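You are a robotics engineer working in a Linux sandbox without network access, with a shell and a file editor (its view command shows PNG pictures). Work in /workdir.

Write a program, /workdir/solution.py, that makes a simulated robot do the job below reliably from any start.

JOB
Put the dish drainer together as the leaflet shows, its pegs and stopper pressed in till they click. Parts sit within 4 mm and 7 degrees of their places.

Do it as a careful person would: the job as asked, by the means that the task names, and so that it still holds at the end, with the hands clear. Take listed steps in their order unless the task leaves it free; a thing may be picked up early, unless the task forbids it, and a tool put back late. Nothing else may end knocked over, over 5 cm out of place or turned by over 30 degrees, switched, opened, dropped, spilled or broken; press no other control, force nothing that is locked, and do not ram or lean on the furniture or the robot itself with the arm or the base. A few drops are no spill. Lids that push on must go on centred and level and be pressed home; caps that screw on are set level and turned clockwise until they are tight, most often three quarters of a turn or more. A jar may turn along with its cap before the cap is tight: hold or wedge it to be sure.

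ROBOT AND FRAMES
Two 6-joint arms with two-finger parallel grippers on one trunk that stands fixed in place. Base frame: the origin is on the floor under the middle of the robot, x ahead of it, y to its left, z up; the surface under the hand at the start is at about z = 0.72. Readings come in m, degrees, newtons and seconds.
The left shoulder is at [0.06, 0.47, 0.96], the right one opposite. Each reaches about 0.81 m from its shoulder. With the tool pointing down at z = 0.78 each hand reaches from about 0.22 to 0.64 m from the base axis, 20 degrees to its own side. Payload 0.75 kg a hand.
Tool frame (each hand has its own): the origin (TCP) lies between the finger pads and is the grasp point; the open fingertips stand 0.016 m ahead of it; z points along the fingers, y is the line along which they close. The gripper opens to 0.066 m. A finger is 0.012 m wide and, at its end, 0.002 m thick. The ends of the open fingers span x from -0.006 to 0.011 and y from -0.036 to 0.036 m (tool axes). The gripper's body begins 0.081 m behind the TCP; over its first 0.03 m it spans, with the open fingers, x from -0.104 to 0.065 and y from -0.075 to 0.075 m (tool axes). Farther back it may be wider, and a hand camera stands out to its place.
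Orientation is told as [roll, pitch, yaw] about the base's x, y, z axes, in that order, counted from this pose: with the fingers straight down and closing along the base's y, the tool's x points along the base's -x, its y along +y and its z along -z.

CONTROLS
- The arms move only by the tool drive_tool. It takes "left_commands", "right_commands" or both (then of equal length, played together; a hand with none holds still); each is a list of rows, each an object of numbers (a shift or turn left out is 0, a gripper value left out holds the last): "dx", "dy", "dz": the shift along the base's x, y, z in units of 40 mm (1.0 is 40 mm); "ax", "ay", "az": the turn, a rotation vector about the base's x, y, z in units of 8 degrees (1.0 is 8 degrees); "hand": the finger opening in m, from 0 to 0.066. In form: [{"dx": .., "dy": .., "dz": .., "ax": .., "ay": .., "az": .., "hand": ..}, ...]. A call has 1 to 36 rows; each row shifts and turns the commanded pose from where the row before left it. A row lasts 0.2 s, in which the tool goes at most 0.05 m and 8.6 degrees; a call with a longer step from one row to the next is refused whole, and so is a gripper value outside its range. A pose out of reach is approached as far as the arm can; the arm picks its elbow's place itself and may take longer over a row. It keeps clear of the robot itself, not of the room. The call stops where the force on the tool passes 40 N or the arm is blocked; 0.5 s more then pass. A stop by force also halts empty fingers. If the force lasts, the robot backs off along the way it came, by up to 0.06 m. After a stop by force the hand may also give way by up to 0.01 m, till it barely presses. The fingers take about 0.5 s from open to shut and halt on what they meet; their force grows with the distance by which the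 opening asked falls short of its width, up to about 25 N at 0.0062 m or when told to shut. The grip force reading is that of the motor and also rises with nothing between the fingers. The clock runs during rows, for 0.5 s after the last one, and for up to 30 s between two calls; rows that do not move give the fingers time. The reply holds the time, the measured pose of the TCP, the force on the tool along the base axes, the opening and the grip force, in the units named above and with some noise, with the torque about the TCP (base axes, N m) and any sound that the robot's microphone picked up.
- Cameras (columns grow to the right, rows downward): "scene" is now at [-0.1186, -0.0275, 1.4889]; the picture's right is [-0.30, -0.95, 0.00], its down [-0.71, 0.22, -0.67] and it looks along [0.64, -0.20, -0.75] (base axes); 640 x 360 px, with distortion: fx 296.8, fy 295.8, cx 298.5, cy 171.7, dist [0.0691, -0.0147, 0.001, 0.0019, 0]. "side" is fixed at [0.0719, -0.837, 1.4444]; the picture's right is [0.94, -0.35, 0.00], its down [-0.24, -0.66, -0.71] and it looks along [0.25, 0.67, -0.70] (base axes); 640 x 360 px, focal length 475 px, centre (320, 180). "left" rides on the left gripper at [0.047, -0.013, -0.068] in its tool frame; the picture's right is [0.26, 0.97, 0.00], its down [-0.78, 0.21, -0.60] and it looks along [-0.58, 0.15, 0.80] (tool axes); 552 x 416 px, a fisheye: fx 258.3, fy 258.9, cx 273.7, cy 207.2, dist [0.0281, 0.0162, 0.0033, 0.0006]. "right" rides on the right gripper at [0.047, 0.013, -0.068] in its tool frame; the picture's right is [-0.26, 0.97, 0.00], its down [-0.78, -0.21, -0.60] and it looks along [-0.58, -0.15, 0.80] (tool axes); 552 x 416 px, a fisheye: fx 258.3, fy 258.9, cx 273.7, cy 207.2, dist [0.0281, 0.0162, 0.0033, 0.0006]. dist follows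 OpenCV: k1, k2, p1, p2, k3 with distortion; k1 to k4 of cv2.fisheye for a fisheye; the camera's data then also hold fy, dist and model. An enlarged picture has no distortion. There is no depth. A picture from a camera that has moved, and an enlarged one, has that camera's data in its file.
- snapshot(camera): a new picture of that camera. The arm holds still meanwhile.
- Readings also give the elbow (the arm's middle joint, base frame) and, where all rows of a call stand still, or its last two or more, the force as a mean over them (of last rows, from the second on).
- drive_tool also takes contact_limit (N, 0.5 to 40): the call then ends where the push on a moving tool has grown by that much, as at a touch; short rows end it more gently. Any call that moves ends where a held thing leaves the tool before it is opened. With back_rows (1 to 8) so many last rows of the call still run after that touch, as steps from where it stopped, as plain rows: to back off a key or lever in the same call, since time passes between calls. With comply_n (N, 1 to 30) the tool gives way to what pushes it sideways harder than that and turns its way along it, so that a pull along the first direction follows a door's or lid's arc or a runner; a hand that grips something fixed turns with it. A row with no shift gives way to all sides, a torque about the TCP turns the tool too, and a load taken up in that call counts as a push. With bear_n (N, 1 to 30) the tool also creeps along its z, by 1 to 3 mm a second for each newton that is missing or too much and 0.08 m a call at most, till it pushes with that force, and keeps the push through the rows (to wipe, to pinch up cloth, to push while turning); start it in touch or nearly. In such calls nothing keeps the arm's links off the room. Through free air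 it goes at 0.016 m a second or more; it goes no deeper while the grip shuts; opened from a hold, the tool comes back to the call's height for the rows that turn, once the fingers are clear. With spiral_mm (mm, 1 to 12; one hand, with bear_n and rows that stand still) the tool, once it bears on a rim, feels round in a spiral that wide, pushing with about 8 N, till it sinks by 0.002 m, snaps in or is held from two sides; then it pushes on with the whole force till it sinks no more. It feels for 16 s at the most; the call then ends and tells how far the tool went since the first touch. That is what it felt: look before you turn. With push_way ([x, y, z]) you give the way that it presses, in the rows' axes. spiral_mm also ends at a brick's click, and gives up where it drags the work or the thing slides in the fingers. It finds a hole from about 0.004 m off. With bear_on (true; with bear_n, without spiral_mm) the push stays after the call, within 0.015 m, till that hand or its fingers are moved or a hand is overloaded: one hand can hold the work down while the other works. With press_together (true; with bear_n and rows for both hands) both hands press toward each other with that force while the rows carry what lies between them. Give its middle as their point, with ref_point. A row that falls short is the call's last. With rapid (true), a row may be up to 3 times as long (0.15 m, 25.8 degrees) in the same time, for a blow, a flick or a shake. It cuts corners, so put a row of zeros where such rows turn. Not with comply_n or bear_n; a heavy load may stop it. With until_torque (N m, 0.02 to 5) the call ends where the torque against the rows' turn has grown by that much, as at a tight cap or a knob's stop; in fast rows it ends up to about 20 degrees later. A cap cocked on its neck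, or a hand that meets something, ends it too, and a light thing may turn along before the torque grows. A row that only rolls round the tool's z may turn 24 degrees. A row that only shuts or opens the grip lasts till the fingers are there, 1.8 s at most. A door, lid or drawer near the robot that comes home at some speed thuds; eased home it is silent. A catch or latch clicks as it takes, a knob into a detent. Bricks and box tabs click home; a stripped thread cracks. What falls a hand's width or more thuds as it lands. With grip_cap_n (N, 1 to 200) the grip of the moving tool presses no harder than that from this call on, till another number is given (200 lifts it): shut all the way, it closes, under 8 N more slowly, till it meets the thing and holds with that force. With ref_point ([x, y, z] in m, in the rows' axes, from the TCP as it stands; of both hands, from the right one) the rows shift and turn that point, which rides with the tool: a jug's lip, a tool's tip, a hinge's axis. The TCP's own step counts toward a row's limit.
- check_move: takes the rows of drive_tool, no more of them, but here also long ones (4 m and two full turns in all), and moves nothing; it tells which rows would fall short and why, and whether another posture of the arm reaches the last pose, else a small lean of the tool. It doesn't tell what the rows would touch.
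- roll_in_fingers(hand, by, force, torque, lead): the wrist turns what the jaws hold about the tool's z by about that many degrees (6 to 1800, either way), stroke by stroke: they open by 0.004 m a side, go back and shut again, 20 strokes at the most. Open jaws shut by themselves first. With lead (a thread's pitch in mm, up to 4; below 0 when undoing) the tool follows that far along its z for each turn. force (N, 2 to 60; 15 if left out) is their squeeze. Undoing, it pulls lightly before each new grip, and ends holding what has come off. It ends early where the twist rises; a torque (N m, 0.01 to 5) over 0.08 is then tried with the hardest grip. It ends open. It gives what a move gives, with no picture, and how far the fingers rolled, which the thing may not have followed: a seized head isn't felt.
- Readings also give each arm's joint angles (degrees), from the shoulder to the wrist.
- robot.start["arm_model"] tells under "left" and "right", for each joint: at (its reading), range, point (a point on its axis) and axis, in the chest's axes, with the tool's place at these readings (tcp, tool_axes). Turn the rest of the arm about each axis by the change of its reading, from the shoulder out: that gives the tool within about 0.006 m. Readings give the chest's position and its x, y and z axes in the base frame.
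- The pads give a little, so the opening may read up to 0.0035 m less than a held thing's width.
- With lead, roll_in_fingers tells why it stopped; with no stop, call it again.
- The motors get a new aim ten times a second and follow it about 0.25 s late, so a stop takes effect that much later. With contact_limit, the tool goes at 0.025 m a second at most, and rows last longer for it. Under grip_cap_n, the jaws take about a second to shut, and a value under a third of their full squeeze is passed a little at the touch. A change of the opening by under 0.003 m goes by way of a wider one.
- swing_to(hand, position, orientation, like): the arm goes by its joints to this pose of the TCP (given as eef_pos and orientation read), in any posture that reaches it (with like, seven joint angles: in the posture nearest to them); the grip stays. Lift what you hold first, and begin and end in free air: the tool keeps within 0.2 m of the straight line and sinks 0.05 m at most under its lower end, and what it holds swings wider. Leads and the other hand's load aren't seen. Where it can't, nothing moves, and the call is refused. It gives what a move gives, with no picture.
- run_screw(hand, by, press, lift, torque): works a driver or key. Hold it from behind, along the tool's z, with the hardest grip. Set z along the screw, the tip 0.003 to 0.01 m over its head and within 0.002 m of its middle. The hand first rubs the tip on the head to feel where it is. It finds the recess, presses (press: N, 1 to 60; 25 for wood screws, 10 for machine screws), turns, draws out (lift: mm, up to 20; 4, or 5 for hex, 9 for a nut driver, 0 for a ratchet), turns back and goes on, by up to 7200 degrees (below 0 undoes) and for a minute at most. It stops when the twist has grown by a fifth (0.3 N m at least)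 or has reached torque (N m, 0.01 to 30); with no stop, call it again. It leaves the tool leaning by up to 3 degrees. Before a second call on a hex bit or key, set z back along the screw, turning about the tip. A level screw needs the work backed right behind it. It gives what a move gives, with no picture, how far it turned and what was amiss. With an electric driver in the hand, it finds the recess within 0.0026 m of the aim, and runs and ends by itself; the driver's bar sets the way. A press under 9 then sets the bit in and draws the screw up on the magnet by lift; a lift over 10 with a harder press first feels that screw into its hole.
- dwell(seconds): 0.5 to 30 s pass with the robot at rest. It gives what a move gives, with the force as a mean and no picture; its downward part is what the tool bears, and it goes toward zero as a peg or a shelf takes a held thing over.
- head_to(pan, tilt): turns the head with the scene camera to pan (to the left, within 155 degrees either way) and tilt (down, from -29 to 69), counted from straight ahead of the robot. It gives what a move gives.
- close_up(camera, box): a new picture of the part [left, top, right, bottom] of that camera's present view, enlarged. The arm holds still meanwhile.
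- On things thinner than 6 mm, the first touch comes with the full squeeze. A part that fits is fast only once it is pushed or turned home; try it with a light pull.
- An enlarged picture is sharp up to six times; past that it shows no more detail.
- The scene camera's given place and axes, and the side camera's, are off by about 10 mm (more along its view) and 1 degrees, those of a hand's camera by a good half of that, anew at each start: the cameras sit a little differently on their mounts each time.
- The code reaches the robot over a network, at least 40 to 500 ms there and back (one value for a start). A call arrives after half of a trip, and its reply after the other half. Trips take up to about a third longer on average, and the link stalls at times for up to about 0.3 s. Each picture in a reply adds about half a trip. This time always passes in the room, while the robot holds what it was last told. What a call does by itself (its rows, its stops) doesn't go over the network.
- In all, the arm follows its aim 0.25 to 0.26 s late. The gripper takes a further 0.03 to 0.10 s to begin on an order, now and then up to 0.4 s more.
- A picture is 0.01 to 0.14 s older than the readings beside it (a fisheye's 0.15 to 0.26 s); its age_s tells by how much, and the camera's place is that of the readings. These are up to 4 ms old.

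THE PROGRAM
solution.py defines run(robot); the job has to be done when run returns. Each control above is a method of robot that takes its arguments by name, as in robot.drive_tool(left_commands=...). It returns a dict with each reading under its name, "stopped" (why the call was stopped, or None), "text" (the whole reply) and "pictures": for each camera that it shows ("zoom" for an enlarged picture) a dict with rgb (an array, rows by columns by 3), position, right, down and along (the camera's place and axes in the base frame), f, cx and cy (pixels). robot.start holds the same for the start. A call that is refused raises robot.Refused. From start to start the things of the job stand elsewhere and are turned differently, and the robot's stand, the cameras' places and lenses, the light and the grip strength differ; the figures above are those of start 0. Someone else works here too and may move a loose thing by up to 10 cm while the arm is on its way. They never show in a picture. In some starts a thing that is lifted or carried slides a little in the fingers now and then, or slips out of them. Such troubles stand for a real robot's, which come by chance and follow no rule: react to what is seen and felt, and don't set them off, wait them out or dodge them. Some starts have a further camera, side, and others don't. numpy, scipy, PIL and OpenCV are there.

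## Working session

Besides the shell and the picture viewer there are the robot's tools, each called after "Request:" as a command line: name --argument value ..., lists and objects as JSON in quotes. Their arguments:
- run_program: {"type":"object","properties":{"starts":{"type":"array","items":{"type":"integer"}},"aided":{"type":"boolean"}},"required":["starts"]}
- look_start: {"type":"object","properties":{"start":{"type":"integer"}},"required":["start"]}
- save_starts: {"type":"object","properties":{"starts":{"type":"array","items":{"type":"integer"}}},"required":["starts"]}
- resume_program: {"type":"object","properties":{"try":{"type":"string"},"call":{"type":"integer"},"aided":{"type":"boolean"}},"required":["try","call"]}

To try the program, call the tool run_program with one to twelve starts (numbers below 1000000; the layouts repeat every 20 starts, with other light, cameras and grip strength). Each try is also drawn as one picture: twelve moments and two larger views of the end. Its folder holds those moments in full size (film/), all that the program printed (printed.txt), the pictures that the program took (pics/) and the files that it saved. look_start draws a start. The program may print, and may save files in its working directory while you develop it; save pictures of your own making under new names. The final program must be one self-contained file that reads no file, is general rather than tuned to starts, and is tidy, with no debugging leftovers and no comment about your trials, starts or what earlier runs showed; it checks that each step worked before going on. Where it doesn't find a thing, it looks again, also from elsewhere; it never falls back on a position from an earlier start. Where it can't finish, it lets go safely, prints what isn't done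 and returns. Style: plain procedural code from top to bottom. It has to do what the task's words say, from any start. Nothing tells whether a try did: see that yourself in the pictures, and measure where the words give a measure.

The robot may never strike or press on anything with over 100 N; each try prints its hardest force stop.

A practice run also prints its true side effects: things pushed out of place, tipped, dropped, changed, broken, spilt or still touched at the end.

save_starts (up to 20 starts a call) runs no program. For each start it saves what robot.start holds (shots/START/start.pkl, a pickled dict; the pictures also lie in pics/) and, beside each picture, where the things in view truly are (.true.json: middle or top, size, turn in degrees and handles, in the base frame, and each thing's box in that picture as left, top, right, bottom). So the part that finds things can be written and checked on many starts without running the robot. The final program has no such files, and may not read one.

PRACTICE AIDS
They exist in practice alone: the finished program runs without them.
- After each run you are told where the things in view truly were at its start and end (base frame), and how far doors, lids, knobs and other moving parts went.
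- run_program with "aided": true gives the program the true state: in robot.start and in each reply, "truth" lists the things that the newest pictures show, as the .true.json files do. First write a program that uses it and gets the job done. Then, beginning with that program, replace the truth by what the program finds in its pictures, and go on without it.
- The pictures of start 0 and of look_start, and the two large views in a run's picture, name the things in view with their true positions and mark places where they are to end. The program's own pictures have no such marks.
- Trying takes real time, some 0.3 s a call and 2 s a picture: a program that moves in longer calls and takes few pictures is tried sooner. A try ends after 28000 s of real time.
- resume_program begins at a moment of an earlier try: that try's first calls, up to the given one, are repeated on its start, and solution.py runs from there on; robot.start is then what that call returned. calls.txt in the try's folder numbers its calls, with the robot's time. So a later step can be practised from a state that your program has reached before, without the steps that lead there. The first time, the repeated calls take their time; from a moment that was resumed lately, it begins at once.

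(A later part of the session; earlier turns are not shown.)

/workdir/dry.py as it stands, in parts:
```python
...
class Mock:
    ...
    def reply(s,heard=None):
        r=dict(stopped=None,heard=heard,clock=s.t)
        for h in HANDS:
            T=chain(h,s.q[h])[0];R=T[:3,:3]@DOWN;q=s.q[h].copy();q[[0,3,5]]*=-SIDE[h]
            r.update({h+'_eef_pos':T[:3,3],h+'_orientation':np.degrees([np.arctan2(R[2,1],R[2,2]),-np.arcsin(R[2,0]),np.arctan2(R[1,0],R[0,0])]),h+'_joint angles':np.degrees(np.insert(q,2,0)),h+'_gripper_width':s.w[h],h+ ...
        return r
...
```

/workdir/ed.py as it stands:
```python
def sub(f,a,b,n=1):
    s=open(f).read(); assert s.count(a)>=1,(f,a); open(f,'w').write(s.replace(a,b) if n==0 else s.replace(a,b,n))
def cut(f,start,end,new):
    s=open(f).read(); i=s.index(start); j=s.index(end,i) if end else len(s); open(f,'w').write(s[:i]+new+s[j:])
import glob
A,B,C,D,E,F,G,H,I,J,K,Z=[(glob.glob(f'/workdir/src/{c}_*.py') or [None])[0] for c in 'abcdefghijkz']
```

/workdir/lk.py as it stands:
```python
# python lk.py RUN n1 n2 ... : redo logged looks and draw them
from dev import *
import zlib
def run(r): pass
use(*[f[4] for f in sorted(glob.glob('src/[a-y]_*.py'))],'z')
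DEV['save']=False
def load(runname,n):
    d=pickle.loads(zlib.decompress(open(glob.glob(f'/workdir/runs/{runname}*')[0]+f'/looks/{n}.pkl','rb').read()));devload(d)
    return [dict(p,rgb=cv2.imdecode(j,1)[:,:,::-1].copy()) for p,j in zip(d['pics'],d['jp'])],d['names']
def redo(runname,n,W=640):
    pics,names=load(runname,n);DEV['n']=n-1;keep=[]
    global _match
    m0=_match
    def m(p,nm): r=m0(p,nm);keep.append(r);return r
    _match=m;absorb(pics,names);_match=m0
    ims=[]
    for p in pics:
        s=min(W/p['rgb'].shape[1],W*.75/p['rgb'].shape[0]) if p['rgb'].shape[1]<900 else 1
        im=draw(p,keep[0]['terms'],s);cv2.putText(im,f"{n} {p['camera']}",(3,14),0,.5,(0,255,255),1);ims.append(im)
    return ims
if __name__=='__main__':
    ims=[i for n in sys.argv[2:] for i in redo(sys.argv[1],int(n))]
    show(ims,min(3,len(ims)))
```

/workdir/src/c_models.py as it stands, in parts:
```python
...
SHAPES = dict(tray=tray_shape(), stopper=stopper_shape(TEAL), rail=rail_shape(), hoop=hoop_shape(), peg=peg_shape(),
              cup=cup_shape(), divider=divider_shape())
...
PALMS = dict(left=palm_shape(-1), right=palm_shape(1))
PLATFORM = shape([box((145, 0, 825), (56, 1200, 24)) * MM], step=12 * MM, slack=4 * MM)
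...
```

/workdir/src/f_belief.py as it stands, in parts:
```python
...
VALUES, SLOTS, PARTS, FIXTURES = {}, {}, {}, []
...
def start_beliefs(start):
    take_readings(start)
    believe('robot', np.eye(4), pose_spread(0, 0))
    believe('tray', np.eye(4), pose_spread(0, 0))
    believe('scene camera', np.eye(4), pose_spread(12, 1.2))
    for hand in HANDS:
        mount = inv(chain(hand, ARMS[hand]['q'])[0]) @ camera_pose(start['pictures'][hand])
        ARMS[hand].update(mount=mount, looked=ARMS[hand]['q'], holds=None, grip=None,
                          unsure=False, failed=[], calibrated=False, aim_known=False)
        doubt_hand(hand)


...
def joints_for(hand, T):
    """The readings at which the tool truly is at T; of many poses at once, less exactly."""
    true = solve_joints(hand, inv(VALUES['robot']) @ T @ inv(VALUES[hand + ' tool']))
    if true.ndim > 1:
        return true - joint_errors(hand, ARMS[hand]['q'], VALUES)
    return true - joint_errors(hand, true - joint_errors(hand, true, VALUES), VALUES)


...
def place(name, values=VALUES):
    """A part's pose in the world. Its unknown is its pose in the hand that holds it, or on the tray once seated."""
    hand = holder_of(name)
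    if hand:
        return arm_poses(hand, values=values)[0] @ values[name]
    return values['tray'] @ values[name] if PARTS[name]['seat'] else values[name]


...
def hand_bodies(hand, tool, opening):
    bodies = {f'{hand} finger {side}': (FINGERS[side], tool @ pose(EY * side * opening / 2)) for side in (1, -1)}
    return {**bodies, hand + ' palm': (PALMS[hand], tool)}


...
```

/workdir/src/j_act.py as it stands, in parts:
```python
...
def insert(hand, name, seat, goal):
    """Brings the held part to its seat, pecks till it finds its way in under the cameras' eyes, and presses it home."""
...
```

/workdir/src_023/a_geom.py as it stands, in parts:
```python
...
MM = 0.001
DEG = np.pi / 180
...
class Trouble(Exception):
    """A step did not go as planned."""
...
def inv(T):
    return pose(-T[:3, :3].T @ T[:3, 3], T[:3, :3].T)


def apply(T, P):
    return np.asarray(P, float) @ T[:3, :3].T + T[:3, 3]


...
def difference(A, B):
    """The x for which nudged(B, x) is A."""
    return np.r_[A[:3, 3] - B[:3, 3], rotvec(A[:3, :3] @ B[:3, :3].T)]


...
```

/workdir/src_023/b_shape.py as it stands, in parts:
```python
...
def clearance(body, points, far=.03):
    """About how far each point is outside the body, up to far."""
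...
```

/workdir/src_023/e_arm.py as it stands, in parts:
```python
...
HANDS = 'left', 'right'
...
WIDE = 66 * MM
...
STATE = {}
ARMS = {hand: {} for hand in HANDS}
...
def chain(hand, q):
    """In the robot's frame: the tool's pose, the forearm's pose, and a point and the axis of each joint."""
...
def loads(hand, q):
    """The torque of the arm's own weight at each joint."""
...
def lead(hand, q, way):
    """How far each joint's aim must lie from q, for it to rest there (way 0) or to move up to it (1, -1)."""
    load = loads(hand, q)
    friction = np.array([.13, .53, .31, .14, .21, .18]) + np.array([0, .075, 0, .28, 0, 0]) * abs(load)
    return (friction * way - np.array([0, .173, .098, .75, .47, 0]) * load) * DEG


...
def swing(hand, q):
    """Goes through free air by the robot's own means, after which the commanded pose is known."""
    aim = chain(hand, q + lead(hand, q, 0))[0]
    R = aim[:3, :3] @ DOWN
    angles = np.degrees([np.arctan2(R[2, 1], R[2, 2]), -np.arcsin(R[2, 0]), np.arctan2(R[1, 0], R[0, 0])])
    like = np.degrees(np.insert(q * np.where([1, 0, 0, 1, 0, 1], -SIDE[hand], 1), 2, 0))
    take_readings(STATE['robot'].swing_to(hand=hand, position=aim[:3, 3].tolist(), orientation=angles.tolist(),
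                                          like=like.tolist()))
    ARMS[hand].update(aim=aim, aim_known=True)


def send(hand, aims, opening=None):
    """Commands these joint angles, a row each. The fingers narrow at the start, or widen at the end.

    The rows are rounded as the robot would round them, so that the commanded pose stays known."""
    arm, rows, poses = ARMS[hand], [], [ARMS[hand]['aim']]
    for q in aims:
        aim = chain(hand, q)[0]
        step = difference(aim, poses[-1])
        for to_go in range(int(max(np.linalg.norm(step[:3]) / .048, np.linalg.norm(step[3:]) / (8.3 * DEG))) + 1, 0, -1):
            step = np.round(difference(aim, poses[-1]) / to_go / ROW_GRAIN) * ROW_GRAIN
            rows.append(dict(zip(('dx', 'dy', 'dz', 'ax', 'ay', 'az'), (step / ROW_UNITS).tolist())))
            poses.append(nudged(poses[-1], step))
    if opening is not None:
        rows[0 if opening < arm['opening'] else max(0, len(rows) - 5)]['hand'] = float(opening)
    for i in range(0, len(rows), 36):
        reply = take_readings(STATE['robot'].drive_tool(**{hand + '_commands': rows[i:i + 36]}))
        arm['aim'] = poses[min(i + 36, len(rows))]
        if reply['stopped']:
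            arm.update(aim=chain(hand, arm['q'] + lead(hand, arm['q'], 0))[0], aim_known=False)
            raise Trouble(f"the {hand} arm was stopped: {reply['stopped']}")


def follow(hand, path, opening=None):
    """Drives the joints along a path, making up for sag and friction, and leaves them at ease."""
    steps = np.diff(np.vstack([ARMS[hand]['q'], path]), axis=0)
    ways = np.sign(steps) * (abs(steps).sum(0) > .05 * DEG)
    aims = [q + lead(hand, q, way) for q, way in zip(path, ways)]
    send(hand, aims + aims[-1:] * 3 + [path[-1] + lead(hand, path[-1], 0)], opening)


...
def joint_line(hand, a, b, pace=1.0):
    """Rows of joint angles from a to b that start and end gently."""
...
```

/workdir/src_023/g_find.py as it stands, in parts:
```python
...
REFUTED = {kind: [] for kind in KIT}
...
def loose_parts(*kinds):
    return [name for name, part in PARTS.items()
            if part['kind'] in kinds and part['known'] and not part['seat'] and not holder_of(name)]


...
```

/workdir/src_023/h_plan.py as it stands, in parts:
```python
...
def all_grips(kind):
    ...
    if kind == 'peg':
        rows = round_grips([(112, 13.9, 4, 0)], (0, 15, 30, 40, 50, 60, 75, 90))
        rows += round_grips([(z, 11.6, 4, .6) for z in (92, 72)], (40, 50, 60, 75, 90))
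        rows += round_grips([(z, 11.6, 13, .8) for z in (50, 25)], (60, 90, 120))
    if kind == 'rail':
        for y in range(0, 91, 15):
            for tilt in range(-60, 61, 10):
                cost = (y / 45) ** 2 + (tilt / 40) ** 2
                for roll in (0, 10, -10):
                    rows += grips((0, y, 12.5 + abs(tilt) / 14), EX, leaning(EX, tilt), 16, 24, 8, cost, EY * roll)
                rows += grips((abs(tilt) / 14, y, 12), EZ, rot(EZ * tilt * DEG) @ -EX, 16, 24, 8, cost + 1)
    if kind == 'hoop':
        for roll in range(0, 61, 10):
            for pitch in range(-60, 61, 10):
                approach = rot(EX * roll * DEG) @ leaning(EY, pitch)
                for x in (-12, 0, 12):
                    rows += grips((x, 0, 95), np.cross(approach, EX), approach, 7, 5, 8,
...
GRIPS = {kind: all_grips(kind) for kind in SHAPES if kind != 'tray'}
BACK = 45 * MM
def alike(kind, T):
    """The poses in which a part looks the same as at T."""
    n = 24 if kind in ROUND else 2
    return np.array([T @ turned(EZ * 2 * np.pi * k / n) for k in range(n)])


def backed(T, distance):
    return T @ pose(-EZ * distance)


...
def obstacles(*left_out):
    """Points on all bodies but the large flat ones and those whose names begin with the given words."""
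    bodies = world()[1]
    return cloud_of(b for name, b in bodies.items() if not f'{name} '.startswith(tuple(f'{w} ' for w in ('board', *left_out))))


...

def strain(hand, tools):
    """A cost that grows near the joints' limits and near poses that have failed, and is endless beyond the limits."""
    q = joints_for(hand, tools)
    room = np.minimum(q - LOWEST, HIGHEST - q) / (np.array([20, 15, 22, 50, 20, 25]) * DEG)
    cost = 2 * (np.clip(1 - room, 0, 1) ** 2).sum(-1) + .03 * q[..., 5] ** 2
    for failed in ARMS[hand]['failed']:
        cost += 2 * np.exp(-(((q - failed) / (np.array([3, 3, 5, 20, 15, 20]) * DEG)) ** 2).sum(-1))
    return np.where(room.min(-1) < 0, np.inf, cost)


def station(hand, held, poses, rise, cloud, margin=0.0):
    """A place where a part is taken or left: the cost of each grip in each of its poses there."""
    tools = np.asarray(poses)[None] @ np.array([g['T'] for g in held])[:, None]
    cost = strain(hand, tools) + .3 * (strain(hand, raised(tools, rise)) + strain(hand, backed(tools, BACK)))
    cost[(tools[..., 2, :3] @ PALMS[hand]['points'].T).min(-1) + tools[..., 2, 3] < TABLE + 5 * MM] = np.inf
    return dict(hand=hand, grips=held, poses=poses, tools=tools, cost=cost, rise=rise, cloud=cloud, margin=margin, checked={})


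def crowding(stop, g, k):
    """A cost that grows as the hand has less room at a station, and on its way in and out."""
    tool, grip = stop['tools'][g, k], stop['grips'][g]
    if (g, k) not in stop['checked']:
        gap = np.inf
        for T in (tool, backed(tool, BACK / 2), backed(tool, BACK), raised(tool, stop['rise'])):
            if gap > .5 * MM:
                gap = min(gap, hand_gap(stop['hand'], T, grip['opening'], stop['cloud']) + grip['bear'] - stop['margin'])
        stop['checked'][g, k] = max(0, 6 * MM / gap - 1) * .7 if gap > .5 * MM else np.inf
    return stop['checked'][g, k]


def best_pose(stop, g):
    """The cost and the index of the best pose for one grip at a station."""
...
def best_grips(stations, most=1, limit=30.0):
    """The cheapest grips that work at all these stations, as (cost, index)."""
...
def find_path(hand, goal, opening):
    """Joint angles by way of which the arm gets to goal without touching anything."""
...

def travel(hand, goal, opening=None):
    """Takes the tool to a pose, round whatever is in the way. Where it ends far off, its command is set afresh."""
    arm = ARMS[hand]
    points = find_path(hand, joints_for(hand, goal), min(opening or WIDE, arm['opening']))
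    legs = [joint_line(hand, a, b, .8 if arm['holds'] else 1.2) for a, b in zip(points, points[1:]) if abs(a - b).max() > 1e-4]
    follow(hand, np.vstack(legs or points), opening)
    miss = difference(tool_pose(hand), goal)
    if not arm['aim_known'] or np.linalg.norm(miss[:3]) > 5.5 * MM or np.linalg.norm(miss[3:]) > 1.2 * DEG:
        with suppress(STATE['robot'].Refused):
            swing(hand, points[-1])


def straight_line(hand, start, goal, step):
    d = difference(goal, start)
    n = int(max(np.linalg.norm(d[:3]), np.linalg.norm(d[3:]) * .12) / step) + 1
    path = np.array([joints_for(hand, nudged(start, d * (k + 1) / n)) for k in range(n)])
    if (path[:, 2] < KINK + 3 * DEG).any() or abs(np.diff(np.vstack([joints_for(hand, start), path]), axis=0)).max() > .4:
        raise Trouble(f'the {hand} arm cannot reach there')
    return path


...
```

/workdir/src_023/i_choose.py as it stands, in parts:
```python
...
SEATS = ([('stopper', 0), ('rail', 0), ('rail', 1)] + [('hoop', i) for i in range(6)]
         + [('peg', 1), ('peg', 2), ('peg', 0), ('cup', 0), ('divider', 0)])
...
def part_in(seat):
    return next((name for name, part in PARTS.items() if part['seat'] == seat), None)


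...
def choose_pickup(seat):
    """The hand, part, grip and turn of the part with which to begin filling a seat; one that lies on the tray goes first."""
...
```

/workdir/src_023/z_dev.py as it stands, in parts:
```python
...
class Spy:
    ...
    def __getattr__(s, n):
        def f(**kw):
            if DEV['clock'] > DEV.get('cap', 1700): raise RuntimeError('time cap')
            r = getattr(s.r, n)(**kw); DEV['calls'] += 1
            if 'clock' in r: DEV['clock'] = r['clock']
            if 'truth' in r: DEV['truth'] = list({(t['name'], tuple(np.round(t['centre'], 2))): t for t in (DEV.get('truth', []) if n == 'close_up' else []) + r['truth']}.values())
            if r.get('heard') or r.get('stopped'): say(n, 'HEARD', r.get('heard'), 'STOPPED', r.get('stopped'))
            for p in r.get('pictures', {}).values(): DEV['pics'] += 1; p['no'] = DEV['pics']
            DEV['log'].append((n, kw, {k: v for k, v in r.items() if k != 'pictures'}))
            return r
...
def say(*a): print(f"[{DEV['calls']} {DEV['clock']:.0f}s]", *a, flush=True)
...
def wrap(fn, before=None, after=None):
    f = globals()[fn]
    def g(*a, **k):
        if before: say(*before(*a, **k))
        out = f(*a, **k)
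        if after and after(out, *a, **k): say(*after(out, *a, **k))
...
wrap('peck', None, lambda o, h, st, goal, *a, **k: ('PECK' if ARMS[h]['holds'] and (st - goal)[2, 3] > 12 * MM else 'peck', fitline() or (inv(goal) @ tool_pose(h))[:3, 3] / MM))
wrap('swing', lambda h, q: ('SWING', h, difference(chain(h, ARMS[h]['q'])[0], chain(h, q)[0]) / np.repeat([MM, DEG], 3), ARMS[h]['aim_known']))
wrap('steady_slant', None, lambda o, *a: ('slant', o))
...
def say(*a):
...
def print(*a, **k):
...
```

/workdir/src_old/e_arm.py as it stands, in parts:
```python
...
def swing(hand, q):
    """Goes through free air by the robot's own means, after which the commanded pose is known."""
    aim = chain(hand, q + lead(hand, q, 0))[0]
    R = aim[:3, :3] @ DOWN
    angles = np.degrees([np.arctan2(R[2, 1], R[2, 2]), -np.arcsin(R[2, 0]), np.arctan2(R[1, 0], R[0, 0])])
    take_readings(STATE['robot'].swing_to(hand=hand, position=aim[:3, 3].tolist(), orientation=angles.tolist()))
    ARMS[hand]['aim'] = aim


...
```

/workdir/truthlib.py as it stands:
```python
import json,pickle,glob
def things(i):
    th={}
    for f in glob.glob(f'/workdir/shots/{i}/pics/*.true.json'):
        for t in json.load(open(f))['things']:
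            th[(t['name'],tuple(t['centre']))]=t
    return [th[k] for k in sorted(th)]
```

```bash
cd /workdir && cat keys.py; python keys.py 023_start259 230 | head -12; grep -n -E "PICK|PRINT|peck|SWING" runs/023_start259/out.txt | sed -n 1,60p | cut -c1-200
```

```text
import pickle,zlib,glob,sys
std={'stops so far','stopped','clock','chest position','chest axes','head pan, tilt','truth','heard'}|{h+'_'+k for h in('left','right') for k in('eef_pos','orientation','contact_force','torque','gripper_width','finger_force','joint angles','elbow')}
for d in sorted(glob.glob(f'runs/{sys.argv[1]}*')):
    L=pickle.loads(zlib.decompress(open(d+'/log.pkl','rb').read()))
    C=[x for x in L if x[0] not in('look','follow')];last=None
    for i,(n,kw,r) in enumerate(C):
        if n!='drive_tool': continue
        ex={k:v for k,v in r.items() if k not in std and 'allow a turn' not in k and 'mean' not in k and 'stopped in' not in k}
        h=list(kw)[0].split('_')[0]
        if ex: print(d[-3:],i+1,r[h+'_eef_pos'],r[h+'_orientation'],str(ex)[:int(sys.argv[2])])
259 71 [0.2391, 0.3127, 0.7652] [0.3, 0.0, -89.6] {'left hand out of reach, approached as far as the arm can': "row 10 (row 10: the arm would meet the robot's body; short by 0.003 m and 0.0 degrees)"}
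259 73 [0.2355, 0.3161, 0.7635] [-0.4, 1.0, -89.7] {'left hand out of reach, approached as far as the arm can': "row 10 (row 10: the arm would meet the robot's body; short by 0.003 m and 0.0 degrees)"}
259 75 [0.2351, 0.3168, 0.7642] [-1.0, 1.4, -89.5] {'left hand out of reach, approached as far as the arm can': "row 10 (row 10: the arm would meet the robot's body; short by 0.004 m and 0.0 degrees)"}
259 77 [0.2345, 0.3177, 0.7639] [-1.8, 2.0, -89.2] {'left hand out of reach, approached as far as the arm can': "row 9 (row 9: the arm would meet the robot's body; short by 0.003 m and 0.0 degrees)"}
259 194 [0.2376, 0.3216, 0.7652] [-0.2, -0.4, 90.7] {'left hand out of reach, approached as far as the arm can': "row 10 (row 10: the arm would meet the robot's body; short by 0.003 m and 0.0 degrees)"}
259 196 [0.2344, 0.3243, 0.7648] [0.4, -0.9, 91.1] {'left hand out of reach, approached as far as the arm can': "row 10 (row 10: the arm would meet the robot's body; short by 0.004 m and 0.0 degrees)"}
259 198 [0.2335, 0.3262, 0.7637] [0.9, -1.6, 91.1] {'left hand out of reach, approached as far as the arm can': "row 10 (row 10: the arm would meet the robot's body; short by 0.006 m and 1.0 degrees)"}
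259 200 [0.2328, 0.3272, 0.764] [1.8, -2.0, 91.1] {'left hand out of reach, approached as far as the arm can': "row 10 (row 10: the arm would meet the robot's body; short by 0.006 m and 1.0 degrees)"}
259 214 [0.2349, 0.3311, 0.7641] [-0.4, 0.0, -89.4] {'left hand out of reach, approached as far as the arm can': "row 10 (row 10: the arm would meet the robot's body; short by 0.003 m and 0.0 degrees)"}
259 216 [0.2308, 0.334, 0.7637] [-1.3, 0.6, -89.4] {'left hand out of reach, approached as far as the arm can': "row 10 (row 10: the arm would meet the robot's body; short by 0.003 m and 0.0 degrees)"}
259 218 [0.2297, 0.3347, 0.7633] [-2.0, 0.9, -89.5] {'left hand out of reach, approached as far as the arm can': "row 10 (row 10: the arm would meet the robot's body; short by 0.003 m and 0.0 degrees)"}
259 220 [0.2283, 0.335, 0.7621] [-2.6, 1.5, -89.6] {'left hand out of reach, approached as far as the arm can': "row 10 (row 10: the arm would meet the robot's body; short by 0.005 m and 1.0 degrees)"}
1:[0 0s] SWING left [  95.68 -296.08  -87.81    0.24    0.58   -0.11] False
2:[1 2s] SWING right [-43.61 553.77  18.6   -0.6    0.32   0.17] False
23:[33 88s] PICK right stopper 1 cost 0.4 [ 0.  0. 19.] z [ 0.02 -0.01 -1.  ] at [  10.54 -225.92   -0.63] axis [-0.02  0.01  1.  ]
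26:[39 108s] peck [ 0.4  -0.2  -1.14]
28:[41 113s] peck [ 0.21  0.32 -0.31]
38:[52 143s] peck [ 1.1  1.1 12.3] tilt [-0.1 -0.1]
51:[64 161s] PICK left rail 2 cost 1.1 [ 0.  15.  12.5] z [ 0.01  0.01 -1.  ] at [-193.71  260.59   -1.79] axis [-0.01 -0.01  1.  ]
54:[71 181s] peck [ 0.47 -0.08 -5.36]
56:[73 185s] peck [ 4.01 -3.75 -6.31]
58:[75 189s] peck [ 7.09 -6.34 -9.36]
60:[77 192s] peck [ 10.21  -9.16 -11.6 ]
62:[78 192s] PRINT Trouble: the left hand does not get to the rail 2
65:[81 203s] SWING left [-12.27  14.4    4.61  -2.81   2.9    0.52] True
71:[86 211s] PICK left rail 1 cost 1.5 [ 0.   30.   13.21] z [ 0.04 -0.16 -0.99] at [-178.06 -195.65    0.42] axis [ 0.01 -0.    1.  ]
74:[92 230s] peck [-2.3   0.04 -3.62]
76:[94 235s] peck [-2.88 -0.05 -6.31]
78:[96 239s] peck [-2.33  0.19 -8.61]
80:[98 243s] peck [ -2.7    0.26 -10.75]
90:[108 269s] peck [ 0.3 -0.8 18.   0.8 -0.8 17.6] tilt [-0.1 -0.1]
95:[114 284s] peck [ 0.5 -1.1 15.4  0.5 -1.1 15.1] tilt [ 0.1 -0.1]
104:[126 308s] peck [ 0.1 -1.1 14.7 -0.6 -1.1 13.7] tilt [ 0.1 -0.3]
109:[132 323s] peck [ 0.9 -1.1 14.6  1.  -1.1 14.1] tilt [-0.  -0.1]
122:[150 354s] peck [ 0.  -1.9 15.   0.4 -1.9 14.1] tilt [ 0.1 -0.2]
131:[161 372s] PRINT Trouble: the rail 1 does not find its way in
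135:[166 402s] SWING left [-0.61  1.23  5.57 -0.02  0.1  -0.11] True
139:[171 409s] peck [ 1.5  0.7 11.6  1.3  0.7 11.3] tilt [0.1 0.1]
153:[188 430s] PICK left rail 2 cost 1.5 [ 0.  15.  12.5] z [ 0.01  0.   -1.  ] at [-196.79  263.45   -1.83] axis [-0.01 -0.    1.  ]
156:[194 446s] peck [-0.35 -0.04 -6.28]
158:[196 450s] peck [-3.46  3.15 -7.96]
160:[198 454s] peck [-7.19  6.01 -9.24]
162:[200 457s] peck [-10.6    9.2  -11.82]
164:[201 457s] PRINT Trouble: the left hand does not get to the rail 2
167:[204 469s] SWING left [-12.7   14.6    6.77   2.66  -2.45   0.57] True
172:[208 476s] PICK left rail 2 cost 1.0 [ 0.   0.  12.5] z [-0.06 -0.   -1.  ] at [-200.12  264.1     0.14] axis [0.06 0.   1.  ]
175:[214 491s] peck [-0.36 -0.25 -4.7 ]
177:[216 495s] peck [ 2.57 -4.75 -6.95]
179:[218 498s] peck [ 4.77 -8.1  -9.1 ]
181:[220 502s] peck [  7.25 -11.86 -10.28]
183:[221 502s] PRINT Trouble: the left hand does not get to the rail 2
186:[224 507s] SWING left [-116.65 -262.32 -273.57   -1.03    5.39  -90.42] True
197:[242 551s] PRINT Trouble: no hand can take a rail
207:[263 616s] PRINT Trouble: no hand can take a rail
211:[269 641s] PRINT GAVE UP ('rail', 1)
217:[284 684s] PICK right peg 3 cost 2.9 [  0.   0. 112.] z [ 0.74 -0.2  -0.64] at [  81.26 -343.29   -0.03] axis [-0.  0.  1.]
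220:[290 708s] peck [ 1.05 -0.49  0.01]
227:[296 731s] SWING right [-0.04  0.54  5.72  0.03 -0.14  0.14] True
231:[301 739s] peck [ 1.6  1.5 28.3] tilt [-0.3 -0.2]
247:[316 766s] PICK right peg 1 cost 7.8 [ 0.  0. 50.] z [-0.    0.87 -0.49] at [ -36.46 -343.79    0.05] axis [ 0.   -0.01  1.  ]
250:[322 792s] peck [ 0.34 -0.14  0.23]
261:[336 831s] peck [ 0.1  -0.92 -0.31]
272:[346 858s] peck [ 3.3 -2.6 29.2] tilt [-0.5  0.3]
289:[361 888s] PICK right peg 2 cost 0.7 [  0.   0. 112.] z [ 0.49 -0.13 -0.86] at [  23.92 -344.17    0.24] axis [-0.01  0.    1.  ]
292:[367 904s] peck [0.38 0.66 0.09]
294:[369 908s] peck [ 1.34 -0.39 -0.25]
304:[379 933s] peck [ 1.2  1.8 25.4] tilt [-0.1 -0.2]
320:[394 962s] PICK right cup 1 cost 0.3 [ 0.  0. 76.] z [ 0.07  0.16 -0.98] at [ 161.49 -371.46   -7.3 ] axis [-0.01  0.    1.  ]
323:[400 977s] peck [-0.47  0.11 -2.27]
325:[402 982s] peck [-0.91  0.5  -1.68]
335:[414 1016s] peck [ 2.3  2.4 23.6  2.3  2.4 23.1] tilt [-0.3 -0.5]
349:[431 1041s] PICK right divider 1 cost 0.6 [ 0.  12.  98.5] z [ 0.01  0.17 -0.99] at [ -49.25 -244.92    0.59] axis [-0.02  0.    1.  ]
```

```bash
cd /workdir && python keys.py 023 150 | awk '{print $1}' | sort | uniq -c; python keys.py 023 210 | grep -v "^259" | head -20; cat > /tmp/sw.py <<'EOF'
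import pickle,zlib,glob,numpy as np
for d in sorted(glob.glob('/workdir/runs/023*')):
    L=pickle.loads(zlib.decompress(open(d+'/log.pkl','rb').read()))
    C=[x for x in L if x[0] not in('look','follow')];t=0
    for i,(n,kw,r) in enumerate(C):
        if n=='swing_to' and i>3:
            h=kw['hand'];print(d[-3:],i,round(r['clock']-t,1),((np.array(r[h+'_eef_pos'])-kw['position'])*1000).round(1),[k[:60] for k in r if 'eef' not in k and not k.startswith(('left_','right_','chest','head','clock','truth','stop'))])
        t=r.get('clock',t)
EOF
python /tmp/sw.py | head -40
```

```text
      1 252
     14 259
252 579 [0.7508, -0.2269, 0.8138] [1.2, 47.2, -140.1] {'right hand out of reach, approached as far as the arm can': 'row 10 (row 10: joint 2 at its end (1 is at the shoulder); short by 0.006 m and 0.0 degrees)'}
240 513 0.8 [  0.5   1.  -25.4] []
241 44 0.8 [ 0.2 -1.2 -8.5] []
241 73 0.8 [-2.6  1.4 -7.3] []
241 87 0.9 [-0.8  0.3 -7.8] []
241 101 0.8 [-2.2  0.  -6.4] []
241 454 0.8 [ -5.5   1.3 -22. ] []
249 431 0.8 [ -3.7  -2.3 -30.3] []
252 584 0.9 [-3.4  0.2 -4.9] []
256 66 1.0 [-1.7  0.5 -8.2] []
256 84 0.9 [-0.4  0.2 -8.8] []
256 104 0.9 [-1.2  0.5 -7.8] []
259 81 1.2 [ 1.1  1.6 -9.2] []
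259 166 1.1 [-3.4  5.2 -8.6] []
259 204 1.2 [-3.4  0.6 -3.3] []
259 224 2.3 [  1.   -1.4 -14. ] []
259 296 1.1 [ -2.4  -2.5 -21.7] []
```

```bash
cd /workdir && cat > /tmp/sw.py <<'EOF'
import pickle,zlib,glob,numpy as np
np.set_printoptions(suppress=True,linewidth=200)
for d in sorted(glob.glob('/workdir/runs/023*')):
    L=pickle.loads(zlib.decompress(open(d+'/log.pkl','rb').read()))
    C=[x for x in L if x[0] not in('look','follow')];last=None
    for i,(n,kw,r) in enumerate(C):
        if n=='swing_to' and i>3:
            h=kw['hand'];print(d[-3:],i,'moved',((np.array(r[h+'_eef_pos'])-last[h+'_eef_pos'])*1000).round(1),(np.array(r[h+'_joint angles'])-last[h+'_joint angles']).round(1))
        if 'left_eef_pos' in r: last=r
EOF
python /tmp/sw.py; grep -h SWING runs/023*/out.txt | grep True | cut -c1-100
```

```text
240 513 moved [ 0.1 -0.1  0.5] [0.  0.  0.  0.  0.1 0.  0. ]
241 44 moved [0. 0. 0.] [0. 0. 0. 0. 0. 0. 0.]
241 73 moved [-0.1 -0.5  0.2] [-0.1  0.   0.   0.   0.   0.   0. ]
241 87 moved [0.2 0.3 0.1] [-0.2  0.   0.  -0.1  0.4  0.  -0.1]
241 101 moved [ 0.4 -0.2  0.1] [ 0.1 -0.1  0.   0.  -0.2 -0.1  0. ]
241 454 moved [-0.7 -1.1  1.1] [ 0.   0.   0.  -0.2  0.4  0.4 -0.1]
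249 431 moved [0.2 0.4 0.9] [ 0.   0.   0.  -0.2  0.   0.1  0. ]
252 584 moved [ 4.8  2.4 12.5] [ 0.9  0.9  0.  -3.3 -0.1  3.2  0.2]
256 66 moved [0.4 0.7 1. ] [-0.1  0.   0.  -0.1  0.5  0.1 -0.2]
256 84 moved [ 0.1 -0.1  0.1] [ 0.   0.   0.  -0.1  0.  -0.1 -0.3]
256 104 moved [ 0.1 -1.4  1.1] [-0.2  0.   0.  -0.2  0.   0.  -0.2]
259 81 moved [ 13.8 -12.6  -8.1] [ 3.7 -0.6  0.   2.1 -0.7 -4.4  3.1]
259 166 moved [ 0.7 -0.9  0.7] [ 0.   0.   0.  -0.2  0.  -0.1  0. ]
259 204 moved [  9.7 -13.9  -4.4] [ 2.5  2.3  0.  -1.6  0.9  2.1  1.9]
259 224 moved [118.  261.1 265.2] [-63.7 -18.6   0.  -43.   -1.   57.9  27. ]
259 296 moved [0.1 0.  0.3] [0.  0.  0.  0.  0.  0.1 0. ]
[513 973s] SWING left [ 0.78  0.77 -7.19  0.42  0.39 -0.07] True
[454 792s] SWING left [-1.17  1.28 -5.36  0.44  0.14 -0.05] True
[431 769s] SWING right [-1.24 -0.26 -7.09 -0.71  0.56  0.22] True
[584 1104s] SWING right [ -7.97  -2.31 -12.04  -0.43  -1.25  -0.42] True
[81 203s] SWING left [-12.27  14.4    4.61  -2.81   2.9    0.52] True
[166 402s] SWING left [-0.61  1.23  5.57 -0.02  0.1  -0.11] True
[204 469s] SWING left [-12.7   14.6    6.77   2.66  -2.45   0.57] True
[224 507s] SWING left [-116.65 -262.32 -273.57   -1.03    5.39  -90.42] True
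[296 731s] SWING right [-0.04  0.54  5.72  0.03 -0.14  0.14] True
```

```bash
cd /workdir && cat > /tmp/e2.py <<'EOF'
import sys; sys.path.insert(0,'/workdir')
from ed import *
cut(H,"def travel(hand, goal, opening=None):","def straight_line",'''def travel(hand, goal, opening=None):
    """Takes the tool to a pose, round whatever is in the way, and sets its command afresh there."""
    arm = ARMS[hand]
    points = find_path(hand, joints_for(hand, goal), min(opening or WIDE, arm['opening']))
    pace = .8 if arm['holds'] else 1.2
    legs = [joint_line(hand, a, b, pace) for a, b in zip(points, points[1:]) if abs(a - b).max() > 1e-4]
    follow(hand, np.vstack(legs or points), opening)
    with suppress(STATE['robot'].Refused):
        swing(hand, points[-1])


''')
sub(E,"    ARMS[hand].update(aim=aim, aim_known=True)","    ARMS[hand]['aim'] = aim")
sub(E,"""        if reply['stopped']:
            arm.update(aim=chain(hand, arm['q'] + lead(hand, arm['q'], 0))[0], aim_known=False)
            raise Trouble(f"the {hand} arm was stopped: {reply['stopped']}")
""","""        if reply['stopped']:
            arm['aim'] = chain(hand, arm['q'] + lead(hand, arm['q'], 0))[0]
            raise Trouble(f"the {hand} arm was stopped: {reply['stopped']}")
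""")
sub(F,"unsure=False, failed=[], calibrated=False, aim_known=False)","unsure=False, failed=[], calibrated=False)")
sub(Z,"wrap('swing', lambda h, q: ('SWING', h, difference(chain(h, ARMS[h]['q'])[0], chain(h, q)[0]) / np.repeat([MM, DEG], 3), ARMS[h]['aim_known']))",
"""_swing = swing
def swing(h, q):
    before = chain(h, ARMS[h]['q'])[0]; _swing(h, q); d = difference(chain(h, ARMS[h]['q'])[0], before) / np.repeat([MM, DEG], 3)
    if abs(d).max() > 2: say('SWING moved', h, d)""")
sub(Z,"            if r.get('heard') or r.get('stopped'):","            if any('out of reach' in k for k in r): say('REACH', [v for k, v in r.items() if 'out of reach' in k])\n            if r.get('heard') or r.get('stopped'):")
sub(H,'''def strain(hand, tools):''','''def platform_gap(hand, tool):
    """The robot won't let a hand, where its readings put it, come right up to its platform."""
    read = chain(hand, joints_for(hand, tool))[0]
    return clearance(PALMS[hand], apply(inv(read), PLATFORM['cloud'])).min() - 12 * MM if read[0, 3] < .4 else np.inf


def strain(hand, tools):''')
sub(H,"""        gap = np.inf
        for T in (tool, backed""","""        gap = min(platform_gap(stop['hand'], T) for T in (tool, backed(tool, BACK)))
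        for T in (tool, backed""")
sub(H,"for roll in (0, 10, -10):","for roll in (0, 10, -10, 18, -18):")
EOF
python /tmp/e2.py && grep -n "def set_fingers" -A4 src/j_act.py && cat > plan.py <<'EOF'
# python plan.py RUN look kind [idx] : planner on a logged state
from lk import *
import lk
G=vars(lk)
def prep(r,n):
    load(r,n)
    for h in HANDS: ARMS[h]['failed']=[]
    for v in REFUTED.values(): v.clear()
if __name__=='__main__':
    prep(sys.argv[1],sys.argv[2])
    for k in sys.argv[3:]:
        seat=next(s for s in SEATS if s[0]==k and not part_in(s))
        names=loose_parts(k)
        for n in names:
            others=[m for m in names if m!=n]
            lp=G['loose_parts'];G['loose_parts']=lambda *a:[n]
            t0=time.time()
            try: choose_pickup(seat)
            except Trouble as e: G['_print'](n,e); PARTS[n]['known']=True
            G['loose_parts']=lp;G['_print']('time',round(time.time()-t0,1))
EOF
python plan.py 023_start259 26 rail
```

```text
72:def set_fingers(hand, opening):
73-    rows = [dict(hand=min(float(opening), WIDE)), dict(dz=0), dict(dz=0)]
74-    take_readings(STATE['robot'].drive_tool(**{hand + '_commands': rows}))
75-
76-
[0 0s] PICK right rail 1 cost 1.8 [ 0.   15.   14.64] z [-0.17  0.48 -0.86] at [-178.08 -195.76    0.34] axis [ 0.01 -0.    1.  ]
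time 0.7
[0 0s] PICK left rail 2 cost 2.9 [ 0.   0.  12.5] z [-0.16  0.01 -0.99] at [-193.7   260.62   -1.87] axis [-0.01 -0.01  1.  ]
time 0.9
```

```bash
cd /workdir && cat > /tmp/pg.py <<'EOF'
import sys; sys.path.insert(0,'/workdir')
from plan import *
prep('023_start259',26)
for h,n in (('left','rail 2'),('right','rail 1')):
    st=station(h,GRIPS['rail'],alike('rail',place(n)),.025,obstacles(*HANDS,n))
    for c,g in best_grips([st],8):
        k=best_pose(st,g)[1];T=st['tools'][g,k]
        G['_print'](n,round(c,1),T[:3,2],GRIPS['rail'][g]['point']/MM,round(platform_gap(h,T)/MM,1),round(crowding(st,g,k),2))
    for g,gr in enumerate(GRIPS['rail']):
        if abs(gr['point'][1]-.015)<1e-6 and gr['T'][2,2]<-.95 and abs(gr['T'][1,2])<.01: G['_print']('  ',[ (st['tools'][g,k][:3,2].round(2),round(platform_gap(h,st['tools'][g,k])/MM,1)) for k in (0,1)])
EOF
python /tmp/pg.py
```

```text
rail 2 2.1 [-0.16  0.01 -0.99] [ 0.   0.  12.5] 7.1 0.0
rail 2 2.1 [-0.16  0.01 -0.99] [ 0.   0.  12.5] 7.1 0.0
rail 2 2.2 [-0.16  0.01 -0.99] [ 0.  15.  12.5] 6.8 0.0
rail 2 2.2 [-0.16  0.01 -0.99] [ 0.   0.  12.5] 6.8 0.0
rail 2 2.2 [-0.16  0.01 -0.99] [ 0.   0.  12.5] 6.8 0.0
rail 2 2.2 [-0.16  0.01 -0.99] [ 0.  15.  12.5] 7.3 0.0
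rail 2 2.3 [-0.16  0.01 -0.99] [ 0.  15.  12.5] 6.6 0.0
rail 2 2.4 [-0.16  0.01 -0.99] [ 0.  15.  12.5] 7.2 0.0
   [(array([ 0.01,  0.01, -1.  ]), np.float64(-5.2)), (array([ 0.01,  0.01, -1.  ]), np.float64(-5.9))]
   [(array([ 0.01,  0.01, -1.  ]), np.float64(-5.2)), (array([ 0.01,  0.01, -1.  ]), np.float64(-5.7))]
   [(array([-0.16,  0.01, -0.99]), np.float64(7.3)), (array([ 0.19,  0.  , -0.98]), np.float64(-17.5))]
   [(array([-0.16,  0.01, -0.99]), np.float64(7.2)), (array([ 0.19,  0.  , -0.98]), np.float64(-17.5))]
   [(array([ 0.19,  0.  , -0.98]), np.float64(-17.0)), (array([-0.16,  0.01, -0.99]), np.float64(6.6))]
   [(array([ 0.19,  0.  , -0.98]), np.float64(-17.2)), (array([-0.16,  0.01, -0.99]), np.float64(6.8))]
   [(array([-0.3 ,  0.01, -0.95]), np.float64(18.0)), (array([ 0.32,  0.  , -0.95]), np.float64(-26.5))]
   [(array([-0.3 ,  0.01, -0.95]), np.float64(18.0)), (array([ 0.32,  0.  , -0.95]), np.float64(-25.8))]
   [(array([ 0.32,  0.  , -0.95]), np.float64(-26.3)), (array([-0.3 ,  0.01, -0.95]), np.float64(18.0))]
   [(array([ 0.32,  0.  , -0.95]), np.float64(-26.8)), (array([-0.3 ,  0.01, -0.95]), np.float64(18.0))]
rail 1 0.7 [-0.17  0.48 -0.86] [ 0.   15.   14.64] 7.5 0.0
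rail 1 0.9 [-0.12  0.33 -0.94] [ 0.   15.   13.93] 4.1 0.33
rail 1 0.9 [-0.12  0.33 -0.94] [ 0.   30.   13.93] 5.5 0.06
rail 1 1.0 [-0.17  0.48 -0.86] [ 0.   15.   14.64] 5.2 0.11
rail 1 1.0 [-0.17  0.48 -0.86] [ 0.    0.   14.64] 3.9 0.37
rail 1 1.0 [-0.17  0.48 -0.86] [ 0.    0.   14.64] 3.9 0.37
rail 1 1.0 [-0.12  0.33 -0.94] [ 0.   30.   13.93] 5.1 0.13
rail 1 1.1 [-0.17  0.48 -0.86] [ 0.   30.   14.64] 10.0 0.0
   [(array([-0.01,  0.  , -1.  ]), np.float64(-7.6)), (array([-0.01,  0.  , -1.  ]), np.float64(-6.5))]
   [(array([-0.01,  0.  , -1.  ]), np.float64(-8.1)), (array([-0.01,  0.  , -1.  ]), np.float64(-4.0))]
   [(array([-0.18, -0.05, -0.98]), np.float64(3.9)), (array([ 0.15,  0.06, -0.99]), np.float64(-19.0))]
   [(array([-0.18, -0.05, -0.98]), np.float64(2.6)), (array([ 0.15,  0.06, -0.99]), np.float64(-17.0))]
   [(array([ 0.15,  0.06, -0.99]), np.float64(-18.3)), (array([-0.18, -0.05, -0.98]), np.float64(5.1))]
   [(array([ 0.15,  0.06, -0.99]), np.float64(-18.9)), (array([-0.18, -0.05, -0.98]), np.float64(6.7))]
   [(array([-0.31, -0.09, -0.95]), np.float64(15.1)), (array([ 0.28,  0.1 , -0.95]), np.float64(-26.7))]
   [(array([-0.31, -0.09, -0.95]), np.float64(13.1)), (array([ 0.28,  0.1 , -0.95]), np.float64(-26.8))]
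   [(array([ 0.28,  0.1 , -0.95]), np.float64(-26.5)), (array([-0.31, -0.09, -0.95]), np.float64(18.0))]
   [(array([ 0.28,  0.1 , -0.95]), np.float64(-26.9)), (array([-0.31, -0.09, -0.95]), np.float64(18.0))]
```

```bash
cd /workdir && cat > /tmp/own.py <<'EOF'
import sys; sys.path.insert(0,'/workdir')
from plan import *
P=G['_print']
def own(kind,g):
    return min(clearance(b,apply(inv(T),SHAPES[kind]['cloud'])).min() for d in (0,.012,.03) for b,T in list(hand_bodies('left',backed(g['T'],d),g['opening']).values())[:2])
for k in GRIPS:
    t0=time.time();v=np.array([own(k,g) for g in GRIPS[k]])/MM
    P(k,len(v),np.percentile(v,[0,2,10,50]).round(1),(v<2.5).sum(),round(time.time()-t0,1))
    for g,x in list(zip(GRIPS[k],v))[::2]:
        if x<2.5 and k!='rail': P('   ',g['point']/MM,g['T'][:3,2],round(x,1))
EOF
python /tmp/own.py | head -70; python - <<'EOF'
import sys; sys.path.insert(0,'/workdir')
import truthlib,numpy as np
for i in range(20):
    th=truthlib.things(i)
    print(i,' | '.join(f"{t['name'].split()[-1]} {t['centre'][0]:.2f},{t['centre'][1]:.2f} y{t['yaw']:.0f} t{t['tilt']:.0f}" for t in th if t['name'] in('cutlery cup','drain stopper','bamboo rail')))
EOF
```

```text
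stopper 190 [-0.5 -0.3  0.2  4. ] 64 0.2
    [ 0.  0. 19.] [-0.1   0.   -0.99] 2.4
    [ 0.  0. 19.] [-0.21  0.   -0.98] 2.0
    [ 0.  0. 19.] [-0.31  0.   -0.95] 1.8
    [ 0.  0. 19.] [-0.41  0.   -0.91] 2.0
    [ 0.  0. 19.] [-0.5   0.   -0.87] 1.5
    [ 0.  0. 19.] [-0.59  0.   -0.81] 1.6
    [ 0.  0. 19.] [-0.67  0.   -0.74] 2.1
    [ 0.  0. 21.] [-0.99  0.    0.1 ] 2.3
    [ 0.  0. 19.] [ 0.    0.14 -0.99] 0.6
    [ 0.  0. 19.] [-0.1   0.14 -0.98] 0.3
    [ 0.  0. 19.] [-0.21  0.14 -0.97] 0.0
    [ 0.  0. 19.] [-0.31  0.13 -0.94] 0.2
    [ 0.  0. 19.] [-0.41  0.13 -0.9 ] 0.0
    [ 0.  0. 19.] [-0.5   0.12 -0.86] -0.1
    [ 0.  0. 19.] [-0.59  0.11 -0.8 ] -0.2
    [ 0.  0. 19.] [-0.67  0.1  -0.74] 0.2
    [ 0.  0. 21.] [-1.    0.   -0.03] 1.6
    [ 0.  0. 21.] [-0.99 -0.01  0.1 ] 1.4
    [ 0.  0. 22.] [-0.99 -0.01  0.1 ] 1.4
    [ 0.  0. 19.] [ 0.   -0.14 -0.99] 0.6
    [ 0.  0. 19.] [-0.1  -0.14 -0.98] 0.5
    [ 0.  0. 19.] [-0.21 -0.14 -0.97] 0.4
    [ 0.  0. 19.] [-0.31 -0.13 -0.94] 0.2
    [ 0.  0. 19.] [-0.41 -0.13 -0.9 ] 0.0
    [ 0.  0. 19.] [-0.5  -0.12 -0.86] -0.1
    [ 0.  0. 19.] [-0.59 -0.11 -0.8 ] -0.2
    [ 0.  0. 19.] [-0.67 -0.1  -0.74] 0.2
    [ 0.  0. 21.] [-1.   -0.   -0.03] 1.6
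    [ 0.  0. 21.] [-0.99  0.01  0.1 ] 0.4
    [ 0.  0. 22.] [-0.99  0.01  0.1 ] 1.4
rail 931 [3.9 4.4 4.8 6. ] 0 1.7
hoop 576 [5.  6.7 7.3 7.8] 0 0.5
peg 48 [5.9 5.9 6.4 6.7] 0 0.1
cup 155 [-5.1 -4.9 -4.   4.6] 32 0.5
    [-25.   26.5  80. ] [ 0.87  0.   -0.5 ] -4.6
    [25.  26.5 80. ] [ 0.87  0.   -0.5 ] -3.6
    [48.5  0.  82. ] [ 0.   -0.87 -0.5 ] -4.9
    [-25.   26.5  80. ] [ 0.77  0.   -0.64] -4.6
    [48.5  0.  82. ] [ 0.   -0.77 -0.64] -4.9
    [-25.   26.5  80. ] [ 0.64  0.   -0.77] -4.5
    [48.5  0.  82. ] [ 0.   -0.64 -0.77] -1.7
    [-25.   26.5  80. ] [ 0.5   0.   -0.87] -0.1
    [48.5  0.  82. ] [ 0.   -0.5  -0.87] 2.1
    [25.  26.5 80. ] [-0.5   0.   -0.87] 1.0
    [25.  26.5 80. ] [-0.64  0.   -0.77] -3.2
    [48.5  0.  82. ] [ 0.    0.64 -0.77] -0.1
    [25.  26.5 80. ] [-0.77  0.   -0.64] -4.2
    [48.5  0.  82. ] [ 0.    0.77 -0.64] -4.9
    [25.  26.5 80. ] [-0.87  0.   -0.5 ] -4.3
    [48.5  0.  82. ] [ 0.    0.87 -0.5 ] -5.0
divider 96 [6.3 6.4 6.5 7.2] 0 0.1
0 rail 0.26,0.15 y-96 t0 | rail 0.52,-0.37 y3 t0 | cup 0.43,-0.51 y48 t6 | stopper 0.32,-0.51 y-139 t0
1 rail 0.32,-0.12 y-92 t0 | rail 0.32,0.15 y-87 t0 | cup 0.52,-0.24 y-61 t0 | stopper 0.28,-0.34 y24 t0
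2 rail 0.37,-0.17 y-92 t0 | rail 0.37,0.10 y-87 t0 | cup 0.42,-0.36 y-149 t0 | stopper 0.68,-0.34 y-41 t48
3 rail 0.30,0.19 y90 t0 | rail 0.40,-0.33 y118 t5 | cup 0.63,-0.37 y48 t6 | stopper 0.52,-0.23 y-12 t0
4 rail 0.37,-0.07 y-92 t0 | rail 0.37,0.35 y92 t0 | cup 0.41,-0.36 y61 t7 | stopper 0.31,-0.21 y-162 t0
5 rail 0.35,0.27 y75 t0 | rail 0.37,-0.12 y-92 t0 | cup 0.56,-0.41 y147 t6 | stopper 0.35,-0.29 y-29 t0
6 rail 0.31,0.07 y-87 t0 | rail 0.38,-0.08 y98 t0 | cup 0.64,-0.25 y-108 t0 | stopper 0.31,-0.24 y2 t0
7 rail 0.27,-0.24 y-101 t13 | rail 0.32,0.06 y-87 t0 | cup 0.38,-0.45 y-155 t0 | stopper 0.24,-0.44 y-59 t114
8 rail 0.32,-0.06 y81 t0 | rail 0.39,-0.42 y-9 t0 | cup 0.34,-0.32 y92 t0 | stopper 0.56,-0.38 y-5 t53
9 rail 0.27,-0.09 y-102 t13 | rail 0.31,0.16 y-114 t0 | cup 0.55,-0.21 y-90 t0 | stopper 0.35,-0.35 y-158 t0
10 rail 0.34,-0.20 y91 t0 | rail 0.34,0.10 y65 t0 | cup 0.52,-0.40 y72 t8 | stopper 0.30,-0.34 y-108 t113
11 rail 0.29,-0.21 y107 t0 | rail 0.30,0.23 y-98 t0 | cup 0.57,-0.23 y-5 t0 | stopper 0.30,-0.03 y-175 t0
12 rail 0.38,0.14 y-99 t0 | rail 0.40,-0.27 y78 t0 | cup 0.77,-0.28 y43 t0 | stopper 0.69,-0.39 y105 t48
13 rail 0.28,-0.12 y85 t0 | rail 0.28,0.18 y72 t0 | cup 0.65,-0.28 y2 t0 | stopper 0.29,-0.34 y-73 t0
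14 rail 0.36,-0.27 y-93 t0 | rail 0.42,0.10 y-87 t0 | cup 0.57,-0.47 y-125 t0 | stopper 0.49,-0.37 y-105 t0
15 rail 0.32,0.13 y94 t0 | rail 0.33,-0.15 y-82 t0 | cup 0.56,-0.42 y164 t6 | stopper 0.66,-0.31 y-2 t0
16 rail 0.24,0.28 y91 t0 | rail 0.27,-0.07 y-92 t0 | cup 0.42,-0.37 y-65 t12 | stopper 0.29,-0.33 y95 t53
17 rail 0.32,0.10 y-87 t0 | rail 0.37,-0.34 y81 t0 | cup 0.54,-0.47 y12 t6 | stopper 0.31,-0.35 y-122 t0
18 rail 0.32,-0.07 y-92 t0 | rail 0.33,0.32 y-82 t0 | cup 0.39,-0.37 y127 t6 | stopper 0.27,-0.03 y29 t8
19 rail 0.24,0.33 y-91 t0 | rail 0.26,-0.13 y108 t0 | cup 0.60,-0.30 y161 t0 | stopper 0.45,-0.16 y128 t0
```

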